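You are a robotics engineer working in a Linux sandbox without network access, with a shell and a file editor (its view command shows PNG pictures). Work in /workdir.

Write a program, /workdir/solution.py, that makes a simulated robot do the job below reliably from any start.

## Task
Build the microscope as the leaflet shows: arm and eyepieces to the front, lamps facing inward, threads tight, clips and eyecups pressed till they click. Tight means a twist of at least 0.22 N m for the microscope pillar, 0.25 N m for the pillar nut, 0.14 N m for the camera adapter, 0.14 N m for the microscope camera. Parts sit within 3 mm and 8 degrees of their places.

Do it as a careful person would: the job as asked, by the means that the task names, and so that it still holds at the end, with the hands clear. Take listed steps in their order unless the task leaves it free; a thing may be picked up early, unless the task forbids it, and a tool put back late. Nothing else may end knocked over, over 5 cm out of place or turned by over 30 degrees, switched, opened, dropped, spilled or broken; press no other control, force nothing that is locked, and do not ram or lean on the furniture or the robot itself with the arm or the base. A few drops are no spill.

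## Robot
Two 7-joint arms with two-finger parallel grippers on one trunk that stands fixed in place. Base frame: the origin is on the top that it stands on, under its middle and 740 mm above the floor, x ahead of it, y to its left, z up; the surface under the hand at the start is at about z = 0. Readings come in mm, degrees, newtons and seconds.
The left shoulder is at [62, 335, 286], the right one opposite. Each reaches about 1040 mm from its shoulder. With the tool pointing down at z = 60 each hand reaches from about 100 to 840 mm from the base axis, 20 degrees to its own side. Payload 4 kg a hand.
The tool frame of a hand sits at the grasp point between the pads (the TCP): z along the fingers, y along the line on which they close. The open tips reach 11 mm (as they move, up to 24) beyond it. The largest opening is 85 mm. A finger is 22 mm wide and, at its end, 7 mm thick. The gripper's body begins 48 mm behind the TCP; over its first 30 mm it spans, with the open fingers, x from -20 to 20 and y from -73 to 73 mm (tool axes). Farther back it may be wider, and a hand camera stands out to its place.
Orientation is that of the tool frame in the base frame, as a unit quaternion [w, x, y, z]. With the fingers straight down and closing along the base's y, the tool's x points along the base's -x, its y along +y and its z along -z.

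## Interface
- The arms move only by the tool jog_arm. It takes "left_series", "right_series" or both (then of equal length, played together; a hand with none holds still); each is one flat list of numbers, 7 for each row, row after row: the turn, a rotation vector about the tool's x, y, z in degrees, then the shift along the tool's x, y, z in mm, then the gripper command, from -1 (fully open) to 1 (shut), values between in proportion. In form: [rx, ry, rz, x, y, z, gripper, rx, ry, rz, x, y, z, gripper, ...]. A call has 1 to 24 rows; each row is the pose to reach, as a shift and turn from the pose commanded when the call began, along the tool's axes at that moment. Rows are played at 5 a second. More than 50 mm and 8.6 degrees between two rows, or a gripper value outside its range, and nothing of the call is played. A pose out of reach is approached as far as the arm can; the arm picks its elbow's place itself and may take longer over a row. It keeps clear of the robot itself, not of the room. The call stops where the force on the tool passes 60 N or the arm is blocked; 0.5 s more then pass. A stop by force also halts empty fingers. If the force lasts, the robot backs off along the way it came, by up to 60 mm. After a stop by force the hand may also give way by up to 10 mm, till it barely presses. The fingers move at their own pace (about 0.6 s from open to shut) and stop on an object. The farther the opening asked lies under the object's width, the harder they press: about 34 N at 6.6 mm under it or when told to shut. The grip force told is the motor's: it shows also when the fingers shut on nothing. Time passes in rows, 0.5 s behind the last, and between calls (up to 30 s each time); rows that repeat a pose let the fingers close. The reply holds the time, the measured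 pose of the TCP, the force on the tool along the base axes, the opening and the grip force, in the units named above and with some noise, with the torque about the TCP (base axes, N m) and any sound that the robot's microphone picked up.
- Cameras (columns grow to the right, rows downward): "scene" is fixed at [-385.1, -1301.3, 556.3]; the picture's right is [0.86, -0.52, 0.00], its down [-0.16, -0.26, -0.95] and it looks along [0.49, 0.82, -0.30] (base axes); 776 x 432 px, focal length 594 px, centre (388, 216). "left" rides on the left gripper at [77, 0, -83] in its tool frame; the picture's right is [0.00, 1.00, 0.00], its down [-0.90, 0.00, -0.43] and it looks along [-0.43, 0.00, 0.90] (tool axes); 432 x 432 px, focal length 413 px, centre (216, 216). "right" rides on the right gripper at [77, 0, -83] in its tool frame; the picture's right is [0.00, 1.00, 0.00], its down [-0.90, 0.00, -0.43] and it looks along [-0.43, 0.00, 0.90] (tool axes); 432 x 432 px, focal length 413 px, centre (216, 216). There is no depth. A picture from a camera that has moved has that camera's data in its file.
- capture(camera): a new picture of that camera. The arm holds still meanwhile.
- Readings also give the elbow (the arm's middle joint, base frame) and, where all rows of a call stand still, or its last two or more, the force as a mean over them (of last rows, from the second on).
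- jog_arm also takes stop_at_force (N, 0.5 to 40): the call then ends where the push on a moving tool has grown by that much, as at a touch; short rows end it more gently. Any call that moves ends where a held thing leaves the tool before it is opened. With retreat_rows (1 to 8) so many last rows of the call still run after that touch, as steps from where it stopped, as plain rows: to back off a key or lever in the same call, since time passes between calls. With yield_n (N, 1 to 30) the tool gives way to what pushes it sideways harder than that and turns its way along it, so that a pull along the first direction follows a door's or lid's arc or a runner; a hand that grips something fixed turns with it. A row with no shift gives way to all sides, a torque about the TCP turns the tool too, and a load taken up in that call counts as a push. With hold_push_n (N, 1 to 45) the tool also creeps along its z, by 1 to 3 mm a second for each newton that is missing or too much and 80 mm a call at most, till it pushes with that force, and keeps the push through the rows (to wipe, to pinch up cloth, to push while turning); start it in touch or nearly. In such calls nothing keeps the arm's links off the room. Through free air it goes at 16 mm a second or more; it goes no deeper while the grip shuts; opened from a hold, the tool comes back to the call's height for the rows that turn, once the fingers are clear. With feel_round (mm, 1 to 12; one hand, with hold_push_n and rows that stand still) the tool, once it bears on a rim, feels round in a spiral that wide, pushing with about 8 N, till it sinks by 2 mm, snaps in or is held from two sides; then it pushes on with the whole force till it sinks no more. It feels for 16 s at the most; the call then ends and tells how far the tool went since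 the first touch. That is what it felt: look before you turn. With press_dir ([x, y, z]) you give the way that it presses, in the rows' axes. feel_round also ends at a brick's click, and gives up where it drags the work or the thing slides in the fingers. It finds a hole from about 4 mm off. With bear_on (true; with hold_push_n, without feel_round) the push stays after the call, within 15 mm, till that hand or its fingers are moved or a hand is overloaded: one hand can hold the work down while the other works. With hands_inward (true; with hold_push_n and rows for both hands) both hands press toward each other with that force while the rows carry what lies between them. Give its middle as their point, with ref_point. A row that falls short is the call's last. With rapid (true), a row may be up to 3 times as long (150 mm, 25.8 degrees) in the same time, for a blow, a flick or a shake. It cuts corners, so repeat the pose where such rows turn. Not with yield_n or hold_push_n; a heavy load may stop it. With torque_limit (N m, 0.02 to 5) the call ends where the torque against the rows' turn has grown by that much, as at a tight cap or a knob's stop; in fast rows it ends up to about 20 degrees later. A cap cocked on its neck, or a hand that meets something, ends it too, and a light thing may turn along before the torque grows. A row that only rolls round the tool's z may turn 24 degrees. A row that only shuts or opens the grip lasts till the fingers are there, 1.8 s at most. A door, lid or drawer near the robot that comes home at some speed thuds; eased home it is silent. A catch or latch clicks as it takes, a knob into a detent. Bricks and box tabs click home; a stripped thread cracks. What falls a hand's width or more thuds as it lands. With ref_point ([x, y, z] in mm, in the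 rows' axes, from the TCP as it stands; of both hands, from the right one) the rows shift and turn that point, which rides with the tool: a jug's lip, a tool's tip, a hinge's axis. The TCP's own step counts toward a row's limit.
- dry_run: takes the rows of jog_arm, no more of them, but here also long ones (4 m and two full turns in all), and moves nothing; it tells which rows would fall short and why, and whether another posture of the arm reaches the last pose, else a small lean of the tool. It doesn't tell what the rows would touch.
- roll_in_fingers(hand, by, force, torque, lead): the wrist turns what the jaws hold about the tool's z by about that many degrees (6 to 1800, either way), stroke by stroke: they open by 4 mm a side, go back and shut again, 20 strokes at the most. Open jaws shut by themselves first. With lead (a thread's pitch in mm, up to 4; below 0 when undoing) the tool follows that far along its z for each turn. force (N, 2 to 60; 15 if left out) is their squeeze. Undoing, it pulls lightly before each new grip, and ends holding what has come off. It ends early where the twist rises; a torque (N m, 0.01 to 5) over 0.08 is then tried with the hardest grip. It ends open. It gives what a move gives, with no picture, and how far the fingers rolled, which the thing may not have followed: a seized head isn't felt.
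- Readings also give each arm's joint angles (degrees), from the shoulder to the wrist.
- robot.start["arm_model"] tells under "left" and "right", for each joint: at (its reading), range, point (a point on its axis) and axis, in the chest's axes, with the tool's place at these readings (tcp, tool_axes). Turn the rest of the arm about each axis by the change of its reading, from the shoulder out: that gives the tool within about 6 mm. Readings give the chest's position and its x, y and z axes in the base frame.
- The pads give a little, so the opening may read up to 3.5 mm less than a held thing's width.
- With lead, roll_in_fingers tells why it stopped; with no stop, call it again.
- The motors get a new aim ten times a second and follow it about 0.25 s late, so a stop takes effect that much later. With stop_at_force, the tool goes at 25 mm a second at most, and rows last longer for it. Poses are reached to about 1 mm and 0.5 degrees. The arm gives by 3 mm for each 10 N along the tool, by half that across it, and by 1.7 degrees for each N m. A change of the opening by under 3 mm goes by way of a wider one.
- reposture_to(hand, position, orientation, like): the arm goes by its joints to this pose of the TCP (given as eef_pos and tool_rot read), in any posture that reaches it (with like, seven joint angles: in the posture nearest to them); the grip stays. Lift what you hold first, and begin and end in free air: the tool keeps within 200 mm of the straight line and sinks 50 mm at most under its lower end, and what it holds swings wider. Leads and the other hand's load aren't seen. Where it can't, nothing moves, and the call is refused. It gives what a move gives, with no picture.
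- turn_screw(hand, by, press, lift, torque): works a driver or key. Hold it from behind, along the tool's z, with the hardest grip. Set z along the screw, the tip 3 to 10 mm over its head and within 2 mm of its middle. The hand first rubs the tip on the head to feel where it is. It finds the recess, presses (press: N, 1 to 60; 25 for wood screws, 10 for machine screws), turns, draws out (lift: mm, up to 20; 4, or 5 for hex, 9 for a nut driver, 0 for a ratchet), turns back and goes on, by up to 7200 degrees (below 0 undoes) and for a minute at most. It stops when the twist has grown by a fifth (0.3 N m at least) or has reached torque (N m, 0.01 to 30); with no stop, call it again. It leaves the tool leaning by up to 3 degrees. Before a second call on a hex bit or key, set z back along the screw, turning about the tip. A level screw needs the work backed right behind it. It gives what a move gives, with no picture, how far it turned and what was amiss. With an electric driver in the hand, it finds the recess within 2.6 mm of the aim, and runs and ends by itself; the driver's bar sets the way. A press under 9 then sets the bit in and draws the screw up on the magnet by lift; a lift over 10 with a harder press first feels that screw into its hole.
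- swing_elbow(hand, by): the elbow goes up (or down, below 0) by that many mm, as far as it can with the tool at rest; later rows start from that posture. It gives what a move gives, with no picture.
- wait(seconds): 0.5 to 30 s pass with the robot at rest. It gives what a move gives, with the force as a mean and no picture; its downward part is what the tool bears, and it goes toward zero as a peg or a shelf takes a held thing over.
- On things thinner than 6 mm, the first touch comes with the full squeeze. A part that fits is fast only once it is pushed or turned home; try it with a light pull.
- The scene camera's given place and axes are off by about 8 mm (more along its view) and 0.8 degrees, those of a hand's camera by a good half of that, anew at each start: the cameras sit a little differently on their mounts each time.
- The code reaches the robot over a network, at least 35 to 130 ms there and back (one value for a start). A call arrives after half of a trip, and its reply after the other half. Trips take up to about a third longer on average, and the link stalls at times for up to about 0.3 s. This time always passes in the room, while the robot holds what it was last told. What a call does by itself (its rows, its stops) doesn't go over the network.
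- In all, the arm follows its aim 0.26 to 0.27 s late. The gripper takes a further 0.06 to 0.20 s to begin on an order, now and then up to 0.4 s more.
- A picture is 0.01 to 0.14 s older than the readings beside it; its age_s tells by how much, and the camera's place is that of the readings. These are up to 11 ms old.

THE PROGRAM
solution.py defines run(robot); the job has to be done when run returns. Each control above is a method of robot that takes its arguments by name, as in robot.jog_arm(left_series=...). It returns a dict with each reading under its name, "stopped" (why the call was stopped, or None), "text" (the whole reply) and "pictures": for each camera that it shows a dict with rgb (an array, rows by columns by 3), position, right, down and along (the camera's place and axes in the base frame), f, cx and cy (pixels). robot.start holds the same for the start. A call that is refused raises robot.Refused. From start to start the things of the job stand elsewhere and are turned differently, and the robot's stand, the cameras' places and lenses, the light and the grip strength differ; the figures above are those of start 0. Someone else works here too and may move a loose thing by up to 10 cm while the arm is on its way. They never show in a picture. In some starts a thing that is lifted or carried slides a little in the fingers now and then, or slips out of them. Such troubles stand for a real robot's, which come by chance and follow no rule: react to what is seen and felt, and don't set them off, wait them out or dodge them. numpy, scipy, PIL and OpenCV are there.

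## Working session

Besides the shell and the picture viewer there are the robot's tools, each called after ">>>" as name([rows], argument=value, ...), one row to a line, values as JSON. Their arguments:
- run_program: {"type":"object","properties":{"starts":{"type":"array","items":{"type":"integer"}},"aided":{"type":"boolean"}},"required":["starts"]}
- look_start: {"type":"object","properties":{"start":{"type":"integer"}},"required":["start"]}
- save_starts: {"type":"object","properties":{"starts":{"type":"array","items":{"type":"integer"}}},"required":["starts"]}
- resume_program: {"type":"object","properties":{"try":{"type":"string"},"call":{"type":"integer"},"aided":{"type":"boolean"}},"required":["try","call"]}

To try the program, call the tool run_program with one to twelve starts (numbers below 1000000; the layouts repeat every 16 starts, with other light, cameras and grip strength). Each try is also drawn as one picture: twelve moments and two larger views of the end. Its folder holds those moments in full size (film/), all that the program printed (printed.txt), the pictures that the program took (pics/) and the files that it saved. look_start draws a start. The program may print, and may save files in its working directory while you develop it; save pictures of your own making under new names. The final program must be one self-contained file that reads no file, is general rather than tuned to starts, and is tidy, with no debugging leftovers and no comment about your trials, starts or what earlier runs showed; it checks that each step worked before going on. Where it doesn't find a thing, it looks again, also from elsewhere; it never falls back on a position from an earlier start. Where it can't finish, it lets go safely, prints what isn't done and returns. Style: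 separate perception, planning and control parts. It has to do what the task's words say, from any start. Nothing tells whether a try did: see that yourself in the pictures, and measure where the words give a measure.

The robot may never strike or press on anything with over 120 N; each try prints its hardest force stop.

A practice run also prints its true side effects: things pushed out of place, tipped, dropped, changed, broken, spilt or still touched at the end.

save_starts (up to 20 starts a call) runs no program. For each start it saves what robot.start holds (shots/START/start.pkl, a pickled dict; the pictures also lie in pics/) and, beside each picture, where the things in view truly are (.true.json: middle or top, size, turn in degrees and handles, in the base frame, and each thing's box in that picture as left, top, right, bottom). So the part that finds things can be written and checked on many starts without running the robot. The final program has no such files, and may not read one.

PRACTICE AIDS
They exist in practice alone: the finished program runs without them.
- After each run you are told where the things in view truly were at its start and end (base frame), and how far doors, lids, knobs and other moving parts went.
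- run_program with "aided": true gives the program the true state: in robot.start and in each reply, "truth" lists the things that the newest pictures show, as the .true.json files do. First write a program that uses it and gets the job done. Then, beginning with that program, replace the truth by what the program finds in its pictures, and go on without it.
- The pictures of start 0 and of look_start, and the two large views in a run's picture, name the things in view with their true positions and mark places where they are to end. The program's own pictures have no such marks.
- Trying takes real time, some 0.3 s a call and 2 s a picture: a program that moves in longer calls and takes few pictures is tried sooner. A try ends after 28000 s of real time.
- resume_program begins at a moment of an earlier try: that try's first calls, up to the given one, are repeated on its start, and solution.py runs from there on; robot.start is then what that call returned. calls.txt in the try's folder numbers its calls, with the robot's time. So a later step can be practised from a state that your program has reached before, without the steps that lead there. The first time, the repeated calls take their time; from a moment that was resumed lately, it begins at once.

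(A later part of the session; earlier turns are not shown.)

>>> run_program(starts=[121,123,124,126,127,128,129,130,131,132,136,138])

```text
start 121: the program ran to its end; ended at 2511 s after 1756 calls; force stops 0; side effects: none; picture: runs/040_start121/film.png
truly, at the start (base frame, mm): microscope base middle [151.0, -173.0, 21.0], turned 91.0 degrees; side lamp middle [421.0, 109.0, 13.0], turned 77.0 degrees; side lamp middle [445.0, 121.0, 45.0], turned -82.0 degrees; riser sleeve middle [338.0, -276.0, 52.0], turned 3.0 degrees; focus arm middle [395.0, -62.0, 30.0], turned -84.0 degrees; pillar collar middle [562.0, -71.0, 10.0], turned -12.0 degrees; zoom body middle [171.0, -503.0, 50.0], turned -40.0 degrees; viewing head middle [355.0, -383.0, 40.0], turned -66.0 degrees; relay lens middle [454.0, -324.0, 13.0], turned -86.0 degrees; eyepiece middle [185.0, -418.0, 26.0], turned -113.0 degrees; eyepiece middle [252.0, -400.0, 26.0], turned -92.0 degrees; stage clip middle [236.0, 41.0, 17.0], turned -86.0 degrees; stage clip middle [254.0, -6.0, 17.0], turned -14.0 degrees; microscope pillar middle [404.0, -220.0, 106.0], turned -88.0 degrees; pillar nut middle [563.0, 74.0, 10.0], turned -118.0 degrees; camera adapter middle [338.0, -541.0, 22.0], turned 88.0 degrees
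truly, at the end (base frame, mm): microscope base middle [151.0, -173.0, 21.0], turned 92.0 degrees; stage disc middle [171.0, -173.0, 24.0], turned -115.0 degrees; side lamp middle [170.0, -116.0, 61.0], turned -88.0 degrees; side lamp middle [172.0, -229.0, 61.0], turned 92.0 degrees; focus arm middle [127.0, -175.0, 170.0], turned 91.0 degrees; pillar collar middle [76.0, -175.0, 210.0], turned -103.0 degrees; zoom body middle [171.0, -174.0, 158.0], turned -1.0 degrees; viewing head middle [186.0, -174.0, 237.0], turned 91.0 degrees; eyepiece middle [220.0, -142.0, 268.0], turned 1.0 degrees; eyepiece middle [222.0, -204.0, 268.0], turned -53.0 degrees; pillar nut middle [76.0, -175.0, 230.0], turned -142.0 degrees; camera adapter middle [161.0, -175.0, 275.0], turned 85.0 degrees; microscope camera middle [161.0, -175.0, 314.0], turned -179.0 degrees; eyecup middle [242.0, -203.0, 288.0], turned 166.0 degrees; eyecup middle [241.0, -141.0, 288.0], turned -48.0 degrees; blue staff t-shirt middle [209.0, -898.0, 42.0]
Trying to fit the pillar: the pillar does not get tight.
The arm has slid in the fingers by 6 mm and 3 degrees.
Trying to fit the zoom body: a part has been moved.
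Trying to fit the viewing head: the head has slipped out of the fingers.
The head has slid in the fingers by 5 mm and 2 degrees.
Trying to fit the second eyepiece: the part has slipped out of the fingers.
Trying to fit the first eyecup: the eyecup has slipped out of the fingers.
The microscope is built.

start 123: the program ran to its end; ended at 2333 s after 1581 calls; force stops 0; side effects: none; picture: runs/040_start123/film.png
truly, at the start (base frame, mm): microscope base middle [338.0, -16.0, 21.0], turned -90.0 degrees; side lamp middle [450.0, 262.0, 45.0], turned -91.0 degrees; side lamp middle [520.0, 261.0, 45.0], turned -91.0 degrees; riser sleeve middle [585.0, 152.0, 52.0], turned -143.0 degrees; focus arm middle [430.0, 144.0, 30.0], turned -89.0 degrees; zoom body middle [101.0, 45.0, 50.0], turned 72.0 degrees; viewing head middle [382.0, -176.0, 40.0], turned -90.0 degrees; relay lens middle [332.0, -361.0, 13.0], turned -167.0 degrees; eyepiece middle [222.0, -148.0, 26.0], turned -114.0 degrees; eyepiece middle [233.0, -317.0, 26.0], turned -77.0 degrees; microscope pillar middle [485.0, -209.0, 106.0], turned -33.0 degrees; pillar nut middle [369.0, 351.0, 10.0], turned -138.0 degrees; camera adapter middle [452.0, -342.0, 22.0], turned -110.0 degrees; microscope camera middle [175.0, -215.0, 23.0], turned 163.0 degrees; eyecup middle [322.0, -265.0, 9.0], turned -110.0 degrees; eyecup middle [417.0, -281.0, 9.0], turned -89.0 degrees
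truly, at the end (base frame, mm): microscope base middle [338.0, -16.0, 21.0], turned -90.0 degrees; stage disc middle [318.0, -16.0, 24.0], turned -139.0 degrees; side lamp middle [318.0, -72.0, 61.0], turned 90.0 degrees; side lamp middle [318.0, 40.0, 61.0], turned -90.0 degrees; riser sleeve middle [413.0, -16.0, 88.0], turned -160.0 degrees; focus arm middle [362.0, -15.0, 170.0], turned -92.0 degrees; pillar collar middle [413.0, -16.0, 210.0], turned 151.0 degrees; zoom body middle [319.0, -13.0, 158.0], turned 39.0 degrees; viewing head middle [302.0, -14.0, 237.0], turned -90.0 degrees; eyepiece middle [267.0, 17.0, 268.0], turned -139.0 degrees; eyepiece middle [267.0, -45.0, 268.0], turned -106.0 degrees; microscope pillar middle [413.0, -16.0, 126.0], turned 108.0 degrees; pillar nut middle [413.0, -16.0, 230.0], turned -166.0 degrees; camera adapter middle [327.0, -14.0, 275.0], turned -40.0 degrees; microscope camera middle [327.0, -14.0, 314.0], turned 93.0 degrees; eyecup middle [246.0, -45.0, 287.0], turned -148.0 degrees
The microscope is built.

start 124: the program ran to its end; ended at 9111 s after 7820 calls; force stops 0; side effects: wj pole nut is still touched; picture: runs/040_start124/film.png
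truly, at the start (base frame, mm): microscope base middle [319.0, -21.0, 21.0], turned -90.0 degrees; stage disc middle [205.0, 230.0, 16.0], turned -79.0 degrees; side lamp middle [401.0, 261.0, 45.0], turned -88.0 degrees; side lamp middle [413.0, 300.0, 13.0], turned -134.0 degrees; riser sleeve middle [468.0, -116.0, 52.0], turned -150.0 degrees; focus arm middle [386.0, 140.0, 30.0], turned -95.0 degrees; pillar collar middle [325.0, 265.0, 10.0], turned 157.0 degrees; zoom body middle [98.0, -162.0, 50.0], turned -105.0 degrees; viewing head middle [381.0, -175.0, 40.0], turned -89.0 degrees; eyepiece middle [204.0, -206.0, 26.0], turned -59.0 degrees; eyepiece middle [261.0, -274.0, 26.0], turned -177.0 degrees; stage clip middle [219.0, 164.0, 17.0], turned -79.0 degrees; microscope pillar middle [463.0, 40.0, 106.0], turned -87.0 degrees; pillar nut middle [618.0, 271.0, 10.0], turned 129.0 degrees; camera adapter middle [471.0, -224.0, 22.0], turned 49.0 degrees; microscope camera middle [370.0, -352.0, 23.0], turned -88.0 degrees
truly, at the end (base frame, mm): microscope base middle [319.0, -21.0, 21.0], turned -90.0 degrees; stage disc middle [300.0, -21.0, 24.0], turned -109.0 degrees; side lamp middle [298.0, 35.0, 61.0], turned -90.0 degrees; side lamp middle [299.0, -77.0, 61.0], turned 90.0 degrees; riser sleeve middle [395.0, -21.0, 88.0], turned -119.0 degrees; focus arm middle [343.0, -24.0, 170.0], turned -87.0 degrees; pillar collar middle [394.0, -21.0, 210.0], turned 124.0 degrees; zoom body middle [98.0, -162.0, 50.0], turned -105.0 degrees; eyepiece middle [204.0, -206.0, 26.0], turned -59.0 degrees; eyepiece middle [261.0, -274.0, 26.0], turned -177.0 degrees; stage clip middle [327.0, -42.0, 31.0], turned -91.0 degrees; microscope pillar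 middle [394.0, -20.0, 126.0], turned -166.0 degrees; pillar nut middle [397.0, -20.0, 268.0], turned 169.0 degrees; camera adapter middle [471.0, -224.0, 22.0], turned 49.0 degrees; microscope camera middle [370.0, -352.0, 23.0], turned -88.0 degrees; eyecup middle [282.0, -168.0, 9.0], turned -90.0 degrees
The arm has slid in the fingers by 4 mm and 0 degrees.
Trying to fit the pillar nut: the part has slipped out of the fingers.
Trying to fit the pillar nut: the nut does not find its opening.
Trying to fit the pillar nut: the nut does not find its opening.
Trying to fit the pillar nut: the nut does not find its opening.
The nut has slid in the fingers by 1 mm and 7 degrees.
Trying to fit the pillar nut: the nut does not find its opening.
Trying to fit the pillar nut: the nut does not find its opening.
Trying to fit the pillar nut: the nut does not find its opening.
Trying to fit the pillar nut: the nut does not find its opening.
Trying to fit the pillar nut: the nut does not find its opening.
Trying to fit the pillar nut: the nut does not find its opening.
Trying to fit the pillar nut: the nut does not find its opening.
Trying to fit the pillar nut: the nut does not find its opening.
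Trying to fit the pillar nut: the nut does not find its opening.
Trying to fit the pillar nut: the nut does not find its opening.
Trying to fit the pillar nut: the nut does not find its opening.
Giving up: dev: too many troubles.
Not done: fit the pillar nut, turn the arm to the front, fit the zoom body, fit the viewing head, straighten the head by the viewing head, fit the relay lens, fit the camera adapter, straighten the head by the camera adapter, fit the camera, turn the head to the front, fit the first eyepiece, fit the second eyepiece, fit the first eyecup, make sure that the first eyecup holds, fit the second eyecup, make sure that the second eyecup holds, make sure that the arm points to the front, make sure that the head points to the front.

start 126: the program ran to its end; ended at 2457 s after 1873 calls; force stops 0; side effects: none; picture: runs/040_start126/film.png
truly, at the start (base frame, mm): microscope base middle [288.0, -316.0, 21.0], turned -90.0 degrees; stage disc middle [108.0, 6.0, 16.0], turned -96.0 degrees; side lamp middle [389.0, -1.0, 45.0], turned -99.0 degrees; riser sleeve middle [433.0, -398.0, 52.0], turned 86.0 degrees; focus arm middle [364.0, -157.0, 30.0], turned -90.0 degrees; pillar collar middle [473.0, -44.0, 10.0], turned -156.0 degrees; zoom body middle [127.0, -425.0, 50.0], turned 111.0 degrees; viewing head middle [379.0, -497.0, 40.0], turned -178.0 degrees; relay lens middle [258.0, -626.0, 13.0], turned 13.0 degrees; eyepiece middle [168.0, -511.0, 26.0], turned -102.0 degrees; eyepiece middle [261.0, -520.0, 26.0], turned -60.0 degrees; stage clip middle [151.0, -57.0, 5.0], turned 158.0 degrees; stage clip middle [98.0, -104.0, 17.0], turned -96.0 degrees; microscope pillar middle [511.0, -165.0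, 106.0], turned 34.0 degrees; camera adapter middle [-7.0, -477.0, 22.0], turned 14.0 degrees; microscope camera middle [419.0, -600.0, 23.0], turned -86.0 degrees
truly, at the end (base frame, mm): microscope base middle [288.0, -316.0, 21.0], turned -90.0 degrees; stage disc middle [268.0, -315.0, 24.0], turned -82.0 degrees; side lamp middle [269.0, -372.0, 61.0], turned 90.0 degrees; side lamp middle [268.0, -260.0, 61.0], turned -90.0 degrees; riser sleeve middle [364.0, -316.0, 88.0], turned -65.0 degrees; focus arm middle [312.0, -317.0, 170.0], turned -90.0 degrees; pillar collar middle [363.0, -316.0, 210.0], turned -157.0 degrees; zoom body middle [268.0, -317.0, 158.0], turned -102.0 degrees; viewing head middle [253.0, -317.0, 237.0], turned -90.0 degrees; eyepiece middle [218.0, -347.0, 268.0], turned -62.0 degrees; eyepiece middle [218.0, -285.0, 268.0], turned 68.0 degrees; stage clip middle [296.0, -339.0, 31.0], turned -88.0 degrees; stage clip middle [296.0, -294.0, 31.0], turned -89.0 degrees; microscope pillar middle [363.0, -316.0, 126.0], turned 42.0 degrees; pillar nut middle [363.0, -316.0, 230.0], turned -142.0 degrees; camera adapter middle [278.0, -317.0, 275.0], turned 20.0 degrees
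Trying to fit the second clip: the clip does not click.
The nut has slid in the fingers by 1 mm and 1 degrees.
Trying to fit the camera: the camera has slipped out of the fingers.
The eyepiece has slid in the fingers by 3 mm and 4 degrees.
The microscope is built.

start 127: the program ran to its end; ended at 2070 s after 1509 calls; force stops 0; side effects: none; picture: runs/040_start127/film.png
truly, at the start (base frame, mm): microscope base middle [350.0, -15.0, 21.0], turned -92.0 degrees; stage disc middle [257.0, 237.0, 16.0], turned -88.0 degrees; side lamp middle [359.0, 301.0, 45.0], turned -81.0 degrees; side lamp middle [428.0, 312.0, 45.0], turned -81.0 degrees; riser sleeve middle [520.0, 150.0, 52.0], turned -75.0 degrees; focus arm middle [397.0, 150.0, 30.0], turned -91.0 degrees; pillar collar middle [567.0, 277.0, 10.0], turned 166.0 degrees; zoom body middle [94.0, -164.0, 50.0], turned -65.0 degrees; viewing head middle [337.0, -183.0, 40.0], turned -107.0 degrees; relay lens middle [274.0, -292.0, 13.0], turned -70.0 degrees; eyepiece middle [239.0, -153.0, 26.0], turned -67.0 degrees; eyepiece middle [204.0, -305.0, 26.0], turned -166.0 degrees; stage clip middle [262.0, 169.0, 17.0], turned -88.0 degrees; stage clip middle [264.0, 127.0, 17.0], turned -88.0 degrees; microscope pillar middle [177.0, -67.0, 106.0], turned -115.0 degrees; camera adapter middle [371.0, -348.0, 22.0], turned 163.0 degrees
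truly, at the end (base frame, mm): microscope base middle [351.0, -14.0, 21.0], turned -92.0 degrees; stage disc middle [331.0, -13.0, 24.0], turned -105.0 degrees; side lamp middle [329.0, -70.0, 61.0], turned 88.0 degrees; side lamp middle [333.0, 42.0, 61.0], turned -92.0 degrees; focus arm middle [375.0, -14.0, 170.0], turned -94.0 degrees; pillar collar middle [426.0, -17.0, 210.0], turned -139.0 degrees; zoom body middle [332.0, -12.0, 158.0], turned -55.0 degrees; viewing head middle [316.0, -11.0, 237.0], turned -91.0 degrees; eyepiece middle [282.0, 20.0, 268.0], turned -107.0 degrees; eyepiece middle [281.0, -42.0, 268.0], turned 133.0 degrees; stage clip middle [358.0, -37.0, 31.0], turned -92.0 degrees; microscope pillar middle [426.0, -17.0, 126.0], turned -94.0 degrees; pillar nut middle [426.0, -17.0, 230.0], turned -149.0 degrees; camera adapter middle [341.0, -12.0, 275.0], turned -173.0 degrees; microscope camera middle [341.0, -12.0, 314.0], turned 179.0 degrees; eyecup middle [260.0, -41.0, 288.0], turned -120.0 degrees
The microscope is built.

start 128: the program ran to its end; ended at 2483 s after 1762 calls; force stops 0; side effects: none; picture: runs/040_start128/film.png
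truly, at the start (base frame, mm): microscope base middle [381.0, -108.0, 21.0], turned -87.0 degrees; side lamp middle [359.0, 208.0, 45.0], turned -82.0 degrees; side lamp middle [425.0, 214.0, 13.0], turned 79.0 degrees; riser sleeve middle [636.0, 32.0, 52.0], turned 0.0 degrees; focus arm middle [397.0, 51.0, 30.0], turned -90.0 degrees; zoom body middle [63.0, -160.0, 50.0], turned 108.0 degrees; viewing head middle [382.0, -269.0, 40.0], turned -90.0 degrees; relay lens middle [169.0, -416.0, 13.0], turned 135.0 degrees; eyepiece middle [275.0, -283.0, 26.0], turned -118.0 degrees; eyepiece middle [133.0, -260.0, 26.0], turned -60.0 degrees; microscope pillar middle [471.0, -252.0, 106.0], turned -134.0 degrees; pillar nut middle [658.0, 114.0, 10.0], turned 150.0 degrees; camera adapter middle [495.0, -368.0, 22.0], turned 89.0 degrees; microscope camera middle [175.0, -348.0, 23.0], turned 168.0 degrees; eyecup middle [298.0, -361.0, 9.0], turned -116.0 degrees; eyecup middle [391.0, -373.0, 9.0], turned -89.0 degrees
truly, at the end (base frame, mm): microscope base middle [381.0, -108.0, 21.0], turned -88.0 degrees; stage disc middle [362.0, -109.0, 24.0], turned -151.0 degrees; side lamp middle [359.0, -53.0, 61.0], turned -88.0 degrees; side lamp middle [363.0, -165.0, 61.0], turned 92.0 degrees; riser sleeve middle [456.0, -105.0, 88.0], turned -13.0 degrees; focus arm middle [405.0, -106.0, 170.0], turned -88.0 degrees; pillar collar middle [456.0, -105.0, 210.0], turned 123.0 degrees; zoom body middle [362.0, -108.0, 158.0], turned 93.0 degrees; viewing head middle [346.0, -108.0, 237.0], turned -89.0 degrees; eyepiece middle [311.0, -78.0, 268.0], turned -132.0 degrees; eyepiece middle [312.0, -140.0, 268.0], turned -121.0 degrees; stage clip middle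 [389.0, -86.0, 31.0], turned -89.0 degrees; stage clip middle [390.0, -130.0, 31.0], turned -88.0 degrees; microscope pillar middle [456.0, -105.0, 126.0], turned -18.0 degrees; pillar nut middle [456.0, -105.0, 230.0], turned 110.0 degrees; camera adapter middle [371.0, -108.0, 275.0], turned -4.0 degrees
Trying to fit the second eyepiece: the fingers missed the eyepiece.
The microscope is built.

start 129: the program ran to its end; ended at 2084 s after 1508 calls; force stops 0; side effects: none; picture: runs/040_start129/film.png
truly, at the start (base frame, mm): microscope base middle [288.0, -266.0, 21.0], turned -90.0 degrees; stage disc middle [124.0, 14.0, 16.0], turned -106.0 degrees; side lamp middle [363.0, 8.0, 45.0], turned -90.0 degrees; side lamp middle [433.0, 8.0, 45.0], turned -90.0 degrees; riser sleeve middle [446.0, -258.0, 52.0], turned 17.0 degrees; focus arm middle [391.0, -113.0, 30.0], turned -90.0 degrees; viewing head middle [338.0, -441.0, 40.0], turned 94.0 degrees; relay lens middle [228.0, -439.0, 13.0], turned 138.0 degrees; eyepiece middle [116.0, -439.0, 26.0], turned -63.0 degrees; eyepiece middle [208.0, -490.0, 26.0], turned -127.0 degrees; stage clip middle [106.0, -52.0, 17.0], turned -106.0 degrees; stage clip middle [95.0, -93.0, 17.0], turned -106.0 degrees; microscope pillar middle [518.0, -4.0, 106.0], turned 166.0 degrees; pillar nut middle [520.0, 62.0, 10.0], turned 172.0 degrees; camera adapter middle [266.0, -597.0, 22.0], turned -114.0 degrees; microscope camera middle [434.0, -508.0, 23.0], turned 15.0 degrees
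truly, at the end (base frame, mm): microscope base middle [288.0, -266.0, 21.0], turned -90.0 degrees; stage disc middle [268.0, -266.0, 24.0], turned -92.0 degrees; side lamp middle [268.0, -322.0, 61.0], turned 90.0 degrees; side lamp middle [268.0, -210.0, 61.0], turned -90.0 degrees; riser sleeve middle [363.0, -265.0, 88.0], turned 16.0 degrees; focus arm middle [312.0, -266.0, 170.0], turned -90.0 degrees; pillar collar middle [363.0, -266.0, 210.0], turned -128.0 degrees; zoom body middle [268.0, -265.0, 158.0], turned -124.0 degrees; viewing head middle [252.0, -265.0, 237.0], turned -90.0 degrees; eyepiece middle [217.0, -296.0, 268.0], turned 57.0 degrees; eyepiece middle [217.0, -234.0, 268.0], turned -73.0 degrees; stage clip middle [296.0, -243.0, 31.0], turned -93.0 degrees; stage clip middle [296.0, -288.0, 31.0], turned -90.0 degrees; microscope pillar middle [363.0, -266.0, 126.0], turned 175.0 degrees; pillar nut middle [363.0, -266.0, 230.0], turned 145.0 degrees; camera adapter middle [277.0, -265.0, 275.0], turned -93.0 degrees
Trying to fit the first clip: the clip has slipped out of the fingers.
Trying to fit the camera adapter: the part has slipped out of the fingers.
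The eyecup has slid in the fingers by 3 mm and 2 degrees.
The microscope is built.

start 130: the program ran to its end; ended at 2099 s after 1551 calls; force stops 0; side effects: none; picture: runs/040_start130/film.png
truly, at the start (base frame, mm): microscope base middle [341.0, -9.0, 21.0], turned -89.0 degrees; stage disc middle [265.0, 267.0, 16.0], turned -95.0 degrees; side lamp middle [435.0, 263.0, 45.0], turned -92.0 degrees; side lamp middle [505.0, 261.0, 45.0], turned -92.0 degrees; riser sleeve middle [484.0, -243.0, 52.0], turned 107.0 degrees; focus arm middle [397.0, 151.0, 30.0], turned -90.0 degrees; pillar collar middle [340.0, 253.0, 10.0], turned -94.0 degrees; zoom body middle [148.0, 75.0, 50.0], turned -118.0 degrees; viewing head middle [342.0, -187.0, 40.0], turned 97.0 degrees; eyepiece middle [145.0, -172.0, 26.0], turned -83.0 degrees; eyepiece middle [245.0, -193.0, 26.0], turned -76.0 degrees; stage clip middle [261.0, 199.0, 17.0], turned -95.0 degrees; stage clip middle [257.0, 157.0, 17.0], turned -95.0 degrees; microscope pillar middle [631.0, 204.0, 106.0], turned -118.0 degrees; pillar nut middle [174.0, 237.0, 10.0], turned -15.0 degrees; camera adapter middle [326.0, -341.0, 22.0], turned -179.0 degrees
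truly, at the end (base frame, mm): microscope base middle [341.0, -9.0, 21.0], turned -89.0 degrees; stage disc middle [321.0, -10.0, 24.0], turned -108.0 degrees; side lamp middle [321.0, -66.0, 61.0], turned 91.0 degrees; side lamp middle [320.0, 47.0, 61.0], turned -89.0 degrees; riser sleeve middle [415.0, -8.0, 88.0], turned 136.0 degrees; focus arm middle [364.0, -7.0, 170.0], turned -90.0 degrees; pillar collar middle [416.0, -8.0, 210.0], turned -124.0 degrees; zoom body middle [321.0, -6.0, 158.0], turned -149.0 degrees; viewing head middle [306.0, -7.0, 237.0], turned -89.0 degrees; eyepiece middle [270.0, 24.0, 268.0], turned -93.0 degrees; eyepiece middle [271.0, -38.0, 268.0], turned -110.0 degrees; stage clip middle [349.0, -31.0, 31.0], turned -89.0 degrees; stage clip middle [348.0, 13.0, 31.0], turned -90.0 degrees; microscope pillar middle [415.0, -8.0, 126.0], turned -20.0 degrees; pillar nut middle [415.0, -8.0, 230.0], turned -103.0 degrees; camera adapter middle [331.0, -6.0, 275.0], turned -106.0 degrees
Trying to fit the stage disc: the disc has slipped out of the fingers.
The lamp has slid in the fingers by 5 mm and 4 degrees.
The arm has slid in the fingers by 5 mm and 1 degrees.
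The microscope is built.

start 131: the program ran to its end; ended at 2048 s after 1510 calls; force stops 0; side effects: none; picture: runs/040_start131/film.png
truly, at the start (base frame, mm): microscope base middle [338.0, -516.0, 21.0], turned -90.0 degrees; stage disc middle [206.0, -179.0, 16.0], turned -98.0 degrees; side lamp middle [333.0, -199.0, 45.0], turned -91.0 degrees; side lamp middle [403.0, -200.0, 45.0], turned -91.0 degrees; riser sleeve middle [490.0, -551.0, 52.0], turned -101.0 degrees; focus arm middle [408.0, -355.0, 30.0], turned -89.0 degrees; pillar collar middle [517.0, -145.0, 10.0], turned -68.0 degrees; zoom body middle [109.0, -516.0, 50.0], turned 64.0 degrees; viewing head middle [96.0, -764.0, 40.0], turned -37.0 degrees; relay lens middle [202.0, -518.0, 13.0], turned 69.0 degrees; eyepiece middle [189.0, -593.0, 26.0], turned -74.0 degrees; eyepiece middle [195.0, -735.0, 26.0], turned -103.0 degrees; stage clip middle [199.0, -247.0, 17.0], turned -98.0 degrees; stage clip middle [193.0, -289.0, 17.0], turned -98.0 degrees; microscope pillar middle [579.0, -401.0, 106.0], turned 158.0 degrees; pillar nut middle [205.0, -383.0, 10.0], turned 96.0 degrees
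truly, at the end (base frame, mm): microscope base middle [338.0, -516.0, 21.0], turned -90.0 degrees; stage disc middle [318.0, -516.0, 24.0], turned 172.0 degrees; side lamp middle [318.0, -460.0, 61.0], turned -90.0 degrees; side lamp middle [318.0, -572.0, 61.0], turned 90.0 degrees; riser sleeve middle [413.0, -516.0, 88.0], turned -101.0 degrees; focus arm middle [362.0, -515.0, 170.0], turned -90.0 degrees; pillar collar middle [413.0, -516.0, 210.0], turned -69.0 degrees; zoom body middle [318.0, -515.0, 158.0], turned 136.0 degrees; viewing head middle [303.0, -515.0, 237.0], turned -89.0 degrees; eyepiece middle [268.0, -547.0, 268.0], turned -124.0 degrees; eyepiece middle [267.0, -485.0, 268.0], turned -53.0 degrees; stage clip middle [346.0, -494.0, 31.0], turned -90.0 degrees; stage clip middle [346.0, -538.0, 31.0], turned -89.0 degrees; microscope pillar middle [413.0, -516.0, 126.0], turned 75.0 degrees; pillar nut middle [413.0, -516.0, 230.0], turned 69.0 degrees; camera adapter middle [328.0, -514.0, 275.0], turned -157.0 degrees
The microscope is built.

start 132: the program ran to its end; ended at 2071 s after 1529 calls; force stops 0; side effects: none; picture: runs/040_start132/film.png
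truly, at the start (base frame, mm): microscope base middle [324.0, -408.0, 21.0], turned -93.0 degrees; stage disc middle [288.0, -58.0, 16.0], turned -82.0 degrees; side lamp middle [540.0, -212.0, 45.0], turned -109.0 degrees; side lamp middle [606.0, -236.0, 45.0], turned -109.0 degrees; riser sleeve middle [584.0, -127.0, 52.0], turned 99.0 degrees; focus arm middle [397.0, -249.0, 30.0], turned -90.0 degrees; pillar collar middle [541.0, -23.0, 10.0], turned -147.0 degrees; zoom body middle [107.0, -725.0, 50.0], turned 32.0 degrees; viewing head middle [339.0, -576.0, 40.0], turned -88.0 degrees; relay lens middle [100.0, -432.0, 13.0], turned 108.0 degrees; eyepiece middle [253.0, -560.0, 26.0], turned -86.0 degrees; eyepiece middle [261.0, -668.0, 26.0], turned -100.0 degrees; stage clip middle [300.0, -125.0, 17.0], turned -82.0 degrees; stage clip middle [306.0, -166.0, 17.0], turned -82.0 degrees; microscope pillar middle [473.0, -499.0, 106.0], turned 8.0 degrees; pillar nut middle [237.0, -261.0, 10.0], turned 163.0 degrees
truly, at the end (base frame, mm): microscope base middle [325.0, -408.0, 21.0], turned -93.0 degrees; stage disc middle [305.0, -407.0, 24.0], turned -100.0 degrees; side lamp middle [308.0, -351.0, 61.0], turned -93.0 degrees; side lamp middle [302.0, -463.0, 61.0], turned 87.0 degrees; riser sleeve middle [399.0, -411.0, 88.0], turned 65.0 degrees; focus arm middle [349.0, -409.0, 170.0], turned -93.0 degrees; pillar collar middle [400.0, -412.0, 210.0], turned -151.0 degrees; zoom body middle [305.0, -407.0, 158.0], turned 146.0 degrees; viewing head middle [290.0, -406.0, 237.0], turned -94.0 degrees; eyepiece middle [253.0, -435.0, 268.0], turned -55.0 degrees; stage clip middle [334.0, -386.0, 31.0], turned -94.0 degrees; stage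 clip middle [332.0, -430.0, 31.0], turned -93.0 degrees; microscope pillar middle [399.0, -412.0, 126.0], turned 148.0 degrees; pillar nut middle [399.0, -412.0, 230.0], turned 119.0 degrees; camera adapter middle [314.0, -408.0, 275.0], turned 18.0 degrees; microscope camera middle [314.0, -408.0, 314.0], turned 178.0 degrees
The microscope is built.

start 136: the program ran to its end; ended at 2250 s after 1543 calls; force stops 0; side effects: none; picture: runs/040_start136/film.png
truly, at the start (base frame, mm): microscope base middle [279.0, -564.0, 21.0], turned -96.0 degrees; stage disc middle [207.0, -212.0, 16.0], turned -94.0 degrees; side lamp middle [479.0, -368.0, 45.0], turned -89.0 degrees; side lamp middle [549.0, -366.0, 45.0], turned -89.0 degrees; riser sleeve middle [439.0, -653.0, 52.0], turned 78.0 degrees; focus arm middle [347.0, -399.0, 30.0], turned -90.0 degrees; pillar collar middle [546.0, -240.0, 10.0], turned 174.0 degrees; zoom body middle [27.0, -634.0, 50.0], turned 24.0 degrees; viewing head middle [329.0, -734.0, 40.0], turned 2.0 degrees; relay lens middle [205.0, -880.0, 13.0], turned 71.0 degrees; eyepiece middle [243.0, -770.0, 26.0], turned -77.0 degrees; eyepiece middle [274.0, -901.0, 26.0], turned -54.0 degrees; stage clip middle [189.0, -265.0, 9.0], turned -150.0 degrees; stage clip middle [202.0, -322.0, 17.0], turned -94.0 degrees; microscope pillar middle [448.0, -535.0, 106.0], turned -93.0 degrees; pillar nut middle [22.0, -504.0, 10.0], turned -154.0 degrees
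truly, at the end (base frame, mm): microscope base middle [279.0, -564.0, 21.0], turned -96.0 degrees; stage disc middle [259.0, -562.0, 24.0], turned 50.0 degrees; side lamp middle [265.0, -506.0, 61.0], turned -96.0 degrees; side lamp middle [253.0, -618.0, 61.0], turned 84.0 degrees; riser sleeve middle [353.0, -573.0, 88.0], turned 97.0 degrees; focus arm middle [302.0, -566.0, 170.0], turned -97.0 degrees; pillar collar middle [353.0, -572.0, 210.0], turned 161.0 degrees; zoom body middle [259.0, -560.0, 158.0], turned 151.0 degrees; viewing head middle [243.0, -559.0, 237.0], turned -96.0 degrees; eyepiece middle [211.0, -524.0, 268.0], turned -130.0 degrees; eyepiece middle [205.0, -586.0, 268.0], turned -115.0 degrees; stage clip middle [284.0, -587.0, 31.0], turned -95.0 degrees; stage clip middle [289.0, -544.0, 31.0], turned -95.0 degrees; microscope pillar middle [353.0, -572.0, 126.0], turned 9.0 degrees; pillar nut middle [353.0, -572.0, 230.0], turned -43.0 degrees; camera adapter middle [268.0, -561.0, 275.0], turned 180.0 degrees
The microscope is built.

start 138: the program ran to its end; ended at 2682 s after 1900 calls; force stops 0; side effects: none; picture: runs/040_start138/film.png
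truly, at the start (base frame, mm): microscope base middle [311.0, -415.0, 21.0], turned -93.0 degrees; stage disc middle [234.0, -108.0, 16.0], turned -64.0 degrees; side lamp middle [406.0, -133.0, 13.0], turned 121.0 degrees; side lamp middle [463.0, -101.0, 45.0], turned -63.0 degrees; riser sleeve middle [472.0, -381.0, 52.0], turned -1.0 degrees; focus arm middle [418.0, -251.0, 30.0], turned -90.0 degrees; pillar collar middle [558.0, -288.0, 10.0], turned 50.0 degrees; zoom body middle [483.0, -666.0, 50.0], turned 100.0 degrees; viewing head middle [355.0, -576.0, 40.0], turned -89.0 degrees; relay lens middle [258.0, -628.0, 13.0], turned 166.0 degrees; eyepiece middle [220.0, -553.0, 26.0], turned -72.0 degrees; eyepiece middle [183.0, -692.0, 26.0], turned -61.0 degrees; stage clip middle [265.0, -168.0, 17.0], turned -64.0 degrees; stage clip middle [283.0, -206.0, 17.0], turned -64.0 degrees; microscope pillar middle [469.0, -502.0, 106.0], turned -59.0 degrees; pillar nut middle [566.0, -135.0, 10.0], turned -135.0 degrees
truly, at the end (base frame, mm): microscope base middle [312.0, -407.0, 21.0], turned -94.0 degrees; stage disc middle [293.0, -405.0, 24.0], turned -82.0 degrees; side lamp middle [288.0, -462.0, 61.0], turned 86.0 degrees; side lamp middle [297.0, -349.0, 61.0], turned -94.0 degrees; riser sleeve middle [388.0, -412.0, 88.0], turned 169.0 degrees; focus arm middle [336.0, -409.0, 170.0], turned -95.0 degrees; pillar collar middle [387.0, -413.0, 210.0], turned -28.0 degrees; zoom body middle [293.0, -404.0, 158.0], turned -174.0 degrees; viewing head middle [276.0, -403.0, 237.0], turned -94.0 degrees; eyepiece middle [239.0, -432.0, 268.0], turned -21.0 degrees; eyepiece middle [244.0, -370.0, 268.0], turned -82.0 degrees; stage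 clip middle [322.0, -385.0, 31.0], turned -95.0 degrees; stage clip middle [319.0, -429.0, 31.0], turned -94.0 degrees; microscope pillar middle [387.0, -412.0, 126.0], turned 30.0 degrees; pillar nut middle [387.0, -412.0, 230.0], turned 130.0 degrees; camera adapter middle [301.0, -405.0, 275.0], turned 57.0 degrees
Trying to fit the stage disc: the disc has slipped out of the fingers.
The lamp has slid in the fingers by 15 mm and 1 degrees.
Trying to fit the second lamp: the lamp does not come to its seat.
Trying to fit the zoom body: the fingers missed the zoom.
Trying to fit the zoom body: the zoom is not where it seemed to be.
The head has slid in the fingers by 3 mm and 4 degrees.
The eyecup has slid in the fingers by 4 mm and 4 degrees.
The microscope is built.
```

```bash
cd /workdir; grep -v '^ *[0-9]* *[0-9]*   \(lower\|force\)' runs/040_start124/log.txt | awk '/===== fit the pillar collar/{p=1} p' | cut -c1-260 | head -70; for r in runs/040*; do echo $r $(grep ===== $r/log.txt | tail -1) $(grep twists $r/log.txt); done; awk 'NR%6==1' tmp/mon.txt | head -40
```

```text
runs/040_start121 1744 2486 ===== make sure that the head points to the front real 2763 cpu 151 1756 2511 twists {'pillar': 0.33, 'pillar nut': 0.33, 'camera adapter': 0.19, 'camera': 0.19}
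runs/040_start123 1530 2256 ===== make sure that the head points to the front real 2545 cpu 84 1581 2333 twists {'pillar': 0.33, 'pillar nut': 0.33, 'camera adapter': 0.19, 'camera': 0.19}
runs/040_start124 915 1206 ===== fit the pillar nut real 1246 cpu 115 7820 9111 twists {'pillar': 0.25}
runs/040_start126 1834 2409 ===== make sure that the head points to the front real 2717 cpu 125 1873 2457 twists {'pillar': 0.33, 'pillar nut': 0.33, 'camera adapter': 0.19, 'camera': 0.19}
runs/040_start127 1507 2063 ===== make sure that the head points to the front real 2446 cpu 73 1509 2070 twists {'pillar': 0.33, 'pillar nut': 0.33, 'camera adapter': 0.19, 'camera': 0.19}
runs/040_start128 1743 2441 ===== make sure that the head points to the front real 2764 cpu 127 1762 2483 twists {'pillar': 0.33, 'pillar nut': 0.33, 'camera adapter': 0.19, 'camera': 0.19}
runs/040_start129 1466 2032 ===== make sure that the head points to the front real 2269 cpu 86 1508 2084 twists {'pillar': 0.33, 'pillar nut': 0.33, 'camera adapter': 0.19, 'camera': 0.19}
runs/040_start130 1549 2094 ===== make sure that the head points to the front real 2390 cpu 92 1551 2099 twists {'pillar': 0.33, 'pillar nut': 0.33, 'camera adapter': 0.19, 'camera': 0.19}
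runs/040_start131 1508 2042 ===== make sure that the head points to the front real 2274 cpu 76 1510 2048 twists {'pillar': 0.33, 'pillar nut': 0.33, 'camera adapter': 0.19, 'camera': 0.19}
runs/040_start132 1527 2068 ===== make sure that the head points to the front real 2430 cpu 72 1529 2071 twists {'pillar': 0.33, 'pillar nut': 0.33, 'camera adapter': 0.19, 'camera': 0.19}
runs/040_start136 1541 2246 ===== make sure that the head points to the front real 2612 cpu 104 1543 2250 twists {'pillar': 0.25, 'pillar nut': 0.33, 'camera adapter': 0.19, 'camera': 0.19}
runs/040_start138 1863 2632 ===== make sure that the head points to the front real 3011 cpu 168 1900 2682 twists {'pillar': 0.25, 'pillar nut': 0.33, 'camera adapter': 0.19, 'camera': 0.19}
17:58:33 463 3521 24 13 4 4 3 3 3 2 1 0 0 0 0 
18:00:33 1053 2931 98 97 97 97 94 94 93 93 89 89 63 63 25 
18:02:33 2517 1467 259 257 232 226 223 222 221 199 198 197 196 196 24 
18:04:34 2627 1357 259 255 251 250 225 225 224 220 219 215 211 208 25 
18:06:34 2611 1373 253 251 250 250 228 225 219 218 215 215 214 214 25 
18:08:34 2548 1436 253 251 228 226 220 219 218 218 215 215 214 214 25 
18:10:34 2559 1425 253 252 228 228 226 220 218 218 215 215 215 214 25 
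18:12:34 2552 1432 253 252 228 228 226 220 218 218 215 215 215 214 25 
18:14:34 2560 1423 253 253 229 228 226 220 218 218 215 215 215 214 25 
18:16:35 2554 1429 253 253 229 228 226 220 218 218 215 215 215 214 25 
18:18:35 2561 1423 253 253 229 228 226 220 218 218 215 215 215 214 25 
18:20:35 2552 1432 253 253 229 228 226 220 218 218 215 215 215 214 25 
18:22:35 2562 1422 253 253 229 228 226 220 218 218 215 215 215 214 25 
18:24:35 2551 1432 253 253 229 229 226 220 219 218 216 215 215 215 25 
18:26:35 2558 1426 254 253 229 229 226 222 220 218 216 216 215 215 26 
18:28:35 2559 1424 254 253 229 229 226 222 220 218 216 216 215 215 26 
18:30:36 2562 1422 254 253 229 229 226 222 220 218 216 216 215 215 26 
18:32:36 2569 1414 254 253 229 229 226 222 220 218 216 216 215 215 26 
18:34:36 2579 1404 254 253 229 229 226 222 220 220 218 216 216 215 26 
18:36:36 2573 1411 254 253 229 229 226 222 220 220 218 216 216 215 25 
18:38:36 2425 1559 254 253 229 229 226 222 220 220 218 216 216 25 24 
18:40:36 2061 1923 254 253 229 229 226 222 220 218 216 24 24 15 15 
18:42:36 1698 2286 253 229 227 223 220 218 216 24 23 15 15 15 15 
18:44:36 1355 2629 253 229 227 223 220 24 20 15 15 15 15 15 15 
18:46:37 997 2987 253 229 223 24 20 15 15 15 15 15 4 4 4 
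18:48:37 835 3149 253 229 24 19 15 15 15 15 15 4 4 4 4 
18:50:37 812 3171 253 229 24 16 15 15 4 4 4 4 3 3 3 
18:52:37 600 3384 229 24 15 15 15 4 4 4 3 3 3 3 2 
18:54:37 586 3398 229 24 15 14 4 4 4 3 3 3 3 2 1 
18:56:37 573 3411 229 24 15 14 4 4 4 3 3 3 3 2 1 
18:58:38 575 3409 229 24 15 14 4 4 4 3 3 3 3 2 1 
19:00:38 572 3411 229 24 15 14 4 4 4 3 3 3 3 2 1 
19:02:38 570 3414 229 24 15 15 4 4 4 3 3 3 3 2 1 
19:04:38 569 3415 229 24 15 14 4 4 4 3 3 3 3 2 1 
19:06:38 571 3413 229 24 15 14 4 4 4 3 3 3 3 2 1 
19:08:38 569 3415 229 24 15 14 4 4 4 3 3 3 3 2 1 
19:10:38 569 3415 229 24 15 15 4 4 4 3 3 3 3 2 1 
19:12:38 573 3411 229 24 15 14 4 4 4 3 3 3 3 2 1 
```

View /workdir/runs/040_start124/film.png

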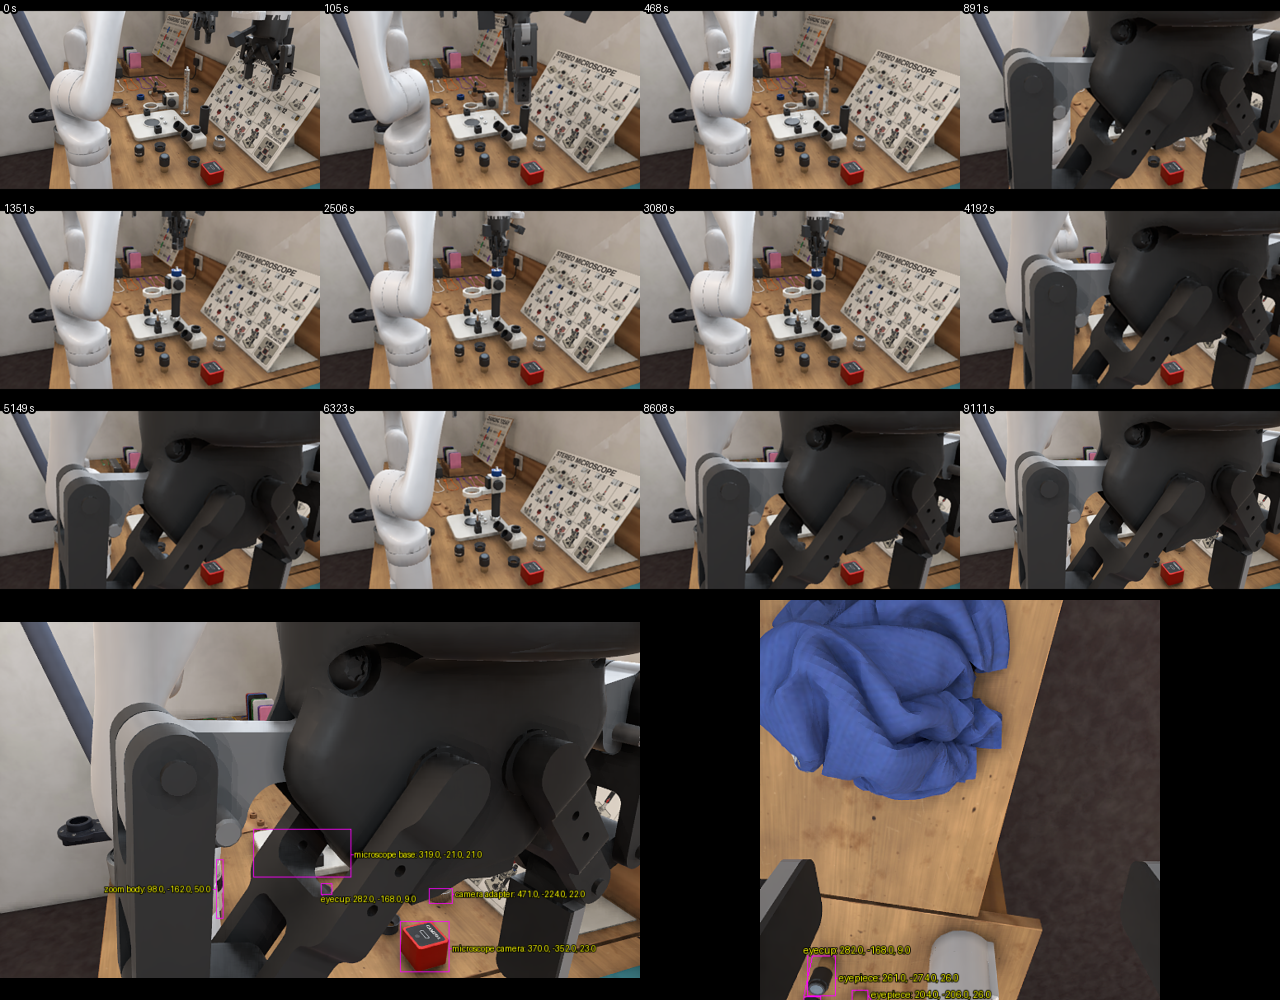

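```bash
cd /workdir; awk '/===== fit the pillar nut/{p=1} p' runs/040_start124/log.txt | cut -c1-330 | head -40;  grep -v '^ *[0-9]* *[0-9]*   \(lower\|force\)' runs/040_start124/log.txt | awk '/===== fit the pillar nut/{p=1} p' | grep 'seen\|in hand\|parts;' | sed 's/parts;.*\(nut [^|]*\).*/\1/' | cut -c1-200 | head -40; grep -n -i "nut" src/20_models.py src/36_finding.py src/50_planning.py
```

```text
 915   1206 ===== fit the pillar nut real 1246 cpu 115
 921   1213 plan nut left grip 0 tilt 0 az 0 len 12.60 cost 2.31
 926   1219 seen nut [-0.29 -0.61  0.    0.   -0.   -0.  ] 0.50 k0926_64
 936   1231 grip 39.90 27.7 [ 0.09 -0.06 -0.05] [-0.43  0.09  0.29  0.04  0.32 -0.14]
 938   1232 in hand [ 0.04 -0.3   0.5   0.14 -0.06 -0.01] 0.34 k0938_65
 941   1241   STOPPED jog_arm stopped in row 23 (left hand): the held thing left the tool; the commanded pose is now the measured one
 941   1241   SOUND thud
 941   1241 PRINT Trying to fit the pillar nut: the part has slipped out of the fingers.
 964   1266 locate base [ 0.36  0.06 -0.   -0.    0.    0.04] 0.89 456 k0964_66
 964   1266 in guide [-0.18  0.91  2.    0.    0.   -0.  ] 0.15 k0964_67
 964   1266 relief nut [402.44 -57.35 203.02] 91.42 0.23 0.05 k0964_68
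 981   1300 parts; missing [] racks 2 cpu 134 head 396,-175,0 L0 q0.73 | eyecup 281,-168,0 L0 q0.77 | zoom 97,-162,0 L0 q0.69 | eyecup 354,-272,0 L0 q0.74 | eyepiece 203,-206,0 L0 q0.68 | adapter 470,-223,0 L0 q0.66 | eyepiece 260,-273,0 L0 q0.65 | camera 369,-352,0 L0 q0.61 | relay 25,-152,0 L0 q0.53 | nut 593,119,20 L179 q0.69
 993   1321 parts; missing [] racks 2 cpu 139 nut 593,119,0 L0 q0.42
 996   1321 plan nut right grip 0 tilt 0 az 0 len 12.60 cost 1.54
1000   1329 seen nut [-0.43 -0.35  0.    0.   -0.    0.  ] 0.41 k1000_69
1013   1343 grip 39.80 27.4 [0.09 0.01 0.18] [ 0.97  1.   -0.21  0.09  0.07  0.27]
1015   1344 in hand [-0.34 -0.25  1.44 -0.35  0.09 -0.01] 0.17 k1015_70
1020   1352 hold 0.82 39.80 k1020_71
1024   1354 hold 0.85 39.80 k1024_72
1024   1354 locate base [-0.04 -0.23 -0.    0.   -0.    0.09] 0.78 147 k1024_73
1032   1364   lower 6.50 True [-0.56 -0.13 11.   -0.15  0.16  0.18]
1034   1366   force [ 0.74 -0.75  5.46] at [-0.72  0.23 10.9   0.1   0.21  0.18]
1040   1371 hold 0.81 39.80 k1040_74
1045   1374 hold 0.87 39.80 k1045_75
1045   1374 locate base [ 0.1  -0.2  -0.    0.    0.    0.08] 0.76 138 k1045_76
1054   1385   lower 6.50 True [-0.19  0.08 10.8   0.01 -0.12  0.07]
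1056   1387   force [ 0.95 -0.94  5.69] at [-0.49  0.52 10.7  -0.2   0.41 -0.05]
1060   1392   lower 6.50 True [ 1.08 -0.   11.    0.15 -0.04  0.07]
1062   1394   force [ 0.58 -0.58  4.25] at [ 0.89  0.25 10.9   0.18  0.07  0.07]
1069   1401   lower 6.50 True [-0.07  1.09 10.8   0.04 -0.01  0.07]
1071   1404   force [-0.14  0.03  4.33] at [ 0.08  1.1  10.7   0.18  0.07  0.07]
1078   1410   lower 6.50 True [-0.42  0.56 10.9   0.04 -0.01  0.07]
1080   1413   force [ 0.32 -1.48  5.59] at [-0.57  0.97 10.8   0.18  0.07  0.07]
1086   1419   lower 6.50 True [-1.23 -0.88 10.9   0.04 -0.01  0.07]
1088   1422   force [ 0.68 -0.64  5.8 ] at [-1.5  -0.54 10.8   0.18  0.07  0.07]
1095   1429   lower 6.50 True [-0.71 -1.23 11.    0.04 -0.01  0.07]
1097   1431   force [ 0.61 -0.6   3.94] at [-0.83 -0.93 10.9   0.15 -0.04  0.07]
1104   1438   lower 6.50 True [ 0.16 -0.33 11.    0.04 -0.01  0.07]
1106   1441   force [-0.01 -0.35  5.28] at [ 0.08 -0.04 10.9   0.18  0.07  0.07]
1113   1447 hold 0.84 39.80 k1113_77
 926   1219 seen nut [-0.29 -0.61  0.    0.   -0.   -0.  ] 0.50 k0926_64
 938   1232 in hand [ 0.04 -0.3   0.5   0.14 -0.06 -0.01] 0.34 k0938_65
 981   1300 nut 593,119,20 L179 q0.69
 993   1321 nut 593,119,0 L0 q0.42
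1000   1329 seen nut [-0.43 -0.35  0.    0.   -0.    0.  ] 0.41 k1000_69
1015   1344 in hand [-0.34 -0.25  1.44 -0.35  0.09 -0.01] 0.17 k1015_70
1464   1846 nut 135,72,0 L0 q0.63
1475   1866 seen nut [-0.9  -1.56  0.    0.   -0.   -0.  ] 0.50 k1475_85
1490   1882 in hand [-0.1   0.05  1.46 -0.16  0.27 -0.01] 0.26 k1490_86
1937   2382 nut 135,69,20 L179 q0.81
1960   2430 nut 134,69,0 L0 q0.53
1967   2442 seen nut [-0.78 -1.05  0.    0.   -0.   -0.  ] 0.49 k1967_101
1979   2456 in hand [-0.02  0.3   1.59 -0.09  0.29 -0.01] 0.28 k1979_102
2436   2962 nut 136,72,4 L12 q0.69
2460   3013 nut 136,71,0 L0 q0.55
2467   3022 seen nut [-0.54 -1.03  0.    0.   -0.   -0.  ] 0.50 k2467_117
2479   3035 in hand [-0.09 -0.12  1.45 -0.09  0.23 -0.01] 0.28 k2479_118
2966   3582 nut 135,-20,4 L12 q0.66
2985   3616 nut 134,-19,0 L0 q0.61
2992   3626 seen nut [ 0.67  0.38  0.    0.    0.   -0.  ] 0.54 k2992_134
3004   3639 in hand [ 0.04  0.34  1.5   0.2  -0.03 -0.01] 0.29 k3004_135
3450   4143 nut 133,-22,4 L12 q0.66
3466   4174 nut 135,-22,0 L0 q0.61
3473   4183 seen nut [ 0.53  0.51  0.   -0.   -0.    0.  ] 0.58 k3473_150
3488   4199 in hand [-0.06  0.36  1.52  0.29 -0.2   0.01] 0.35 k3488_151
3942   4707 nut 133,-18,4 L12 q0.67
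3960   4739 nut 134,-18,0 L0 q0.60
3967   4750 seen nut [ 0.55  0.62  0.   -0.   -0.    0.  ] 0.58 k3967_166
3982   4765 in hand [ 0.   -0.11  1.2   0.24 -0.2   0.01] 0.37 k3982_167
4419   5258 nut 135,-21,3 L10 q0.66
4435   5287 nut 136,-21,0 L0 q0.61
4442   5297 seen nut [0.74 0.48 0.   0.   0.   0.  ] 0.58 k4442_182
4457   5313 in hand [ 0.07  0.36  1.41  0.23 -0.1   0.01] 0.38 k4457_183
4910   5821 nut 134,-20,3 L10 q0.66
4926   5849 nut 135,-19,0 L0 q0.60
4933   5858 seen nut [0.69 0.51 0.   0.   0.   0.  ] 0.57 k4933_198
4946   5872 in hand [-0.39  0.33  1.15  0.15 -0.02  0.02] 0.41 k4946_199
5404   6382 nut 133,-21,4 L12 q0.66
5420   6410 nut 135,-21,0 L0 q0.61
5427   6420 seen nut [ 0.71  0.32  0.   -0.    0.    0.  ] 0.57 k5427_214
src/20_models.py:77:    'nut': Mesh([lathe([(0, 12, DARK), (5, 12), (5, 0), (19.7, 0), (19.7, 15.6), (15.3, 20, GREY), (0, 20)])]),
src/20_models.py:173:    'nut': (Grip(39.5, 3, 15.6), Grip(39.5, -15.6, 0, turned=FLIPPED), by_the_ends(20)),
src/20_models.py:219:NUT_THREAD = Thread(9, 6, 4, 0.25, ((0.29, 0), (0.33, 0)))
src/20_models.py:259:    Step('pillar nut', 'nut', 'pillar', shift(z=200), 11, thread=NUT_THREAD),
```

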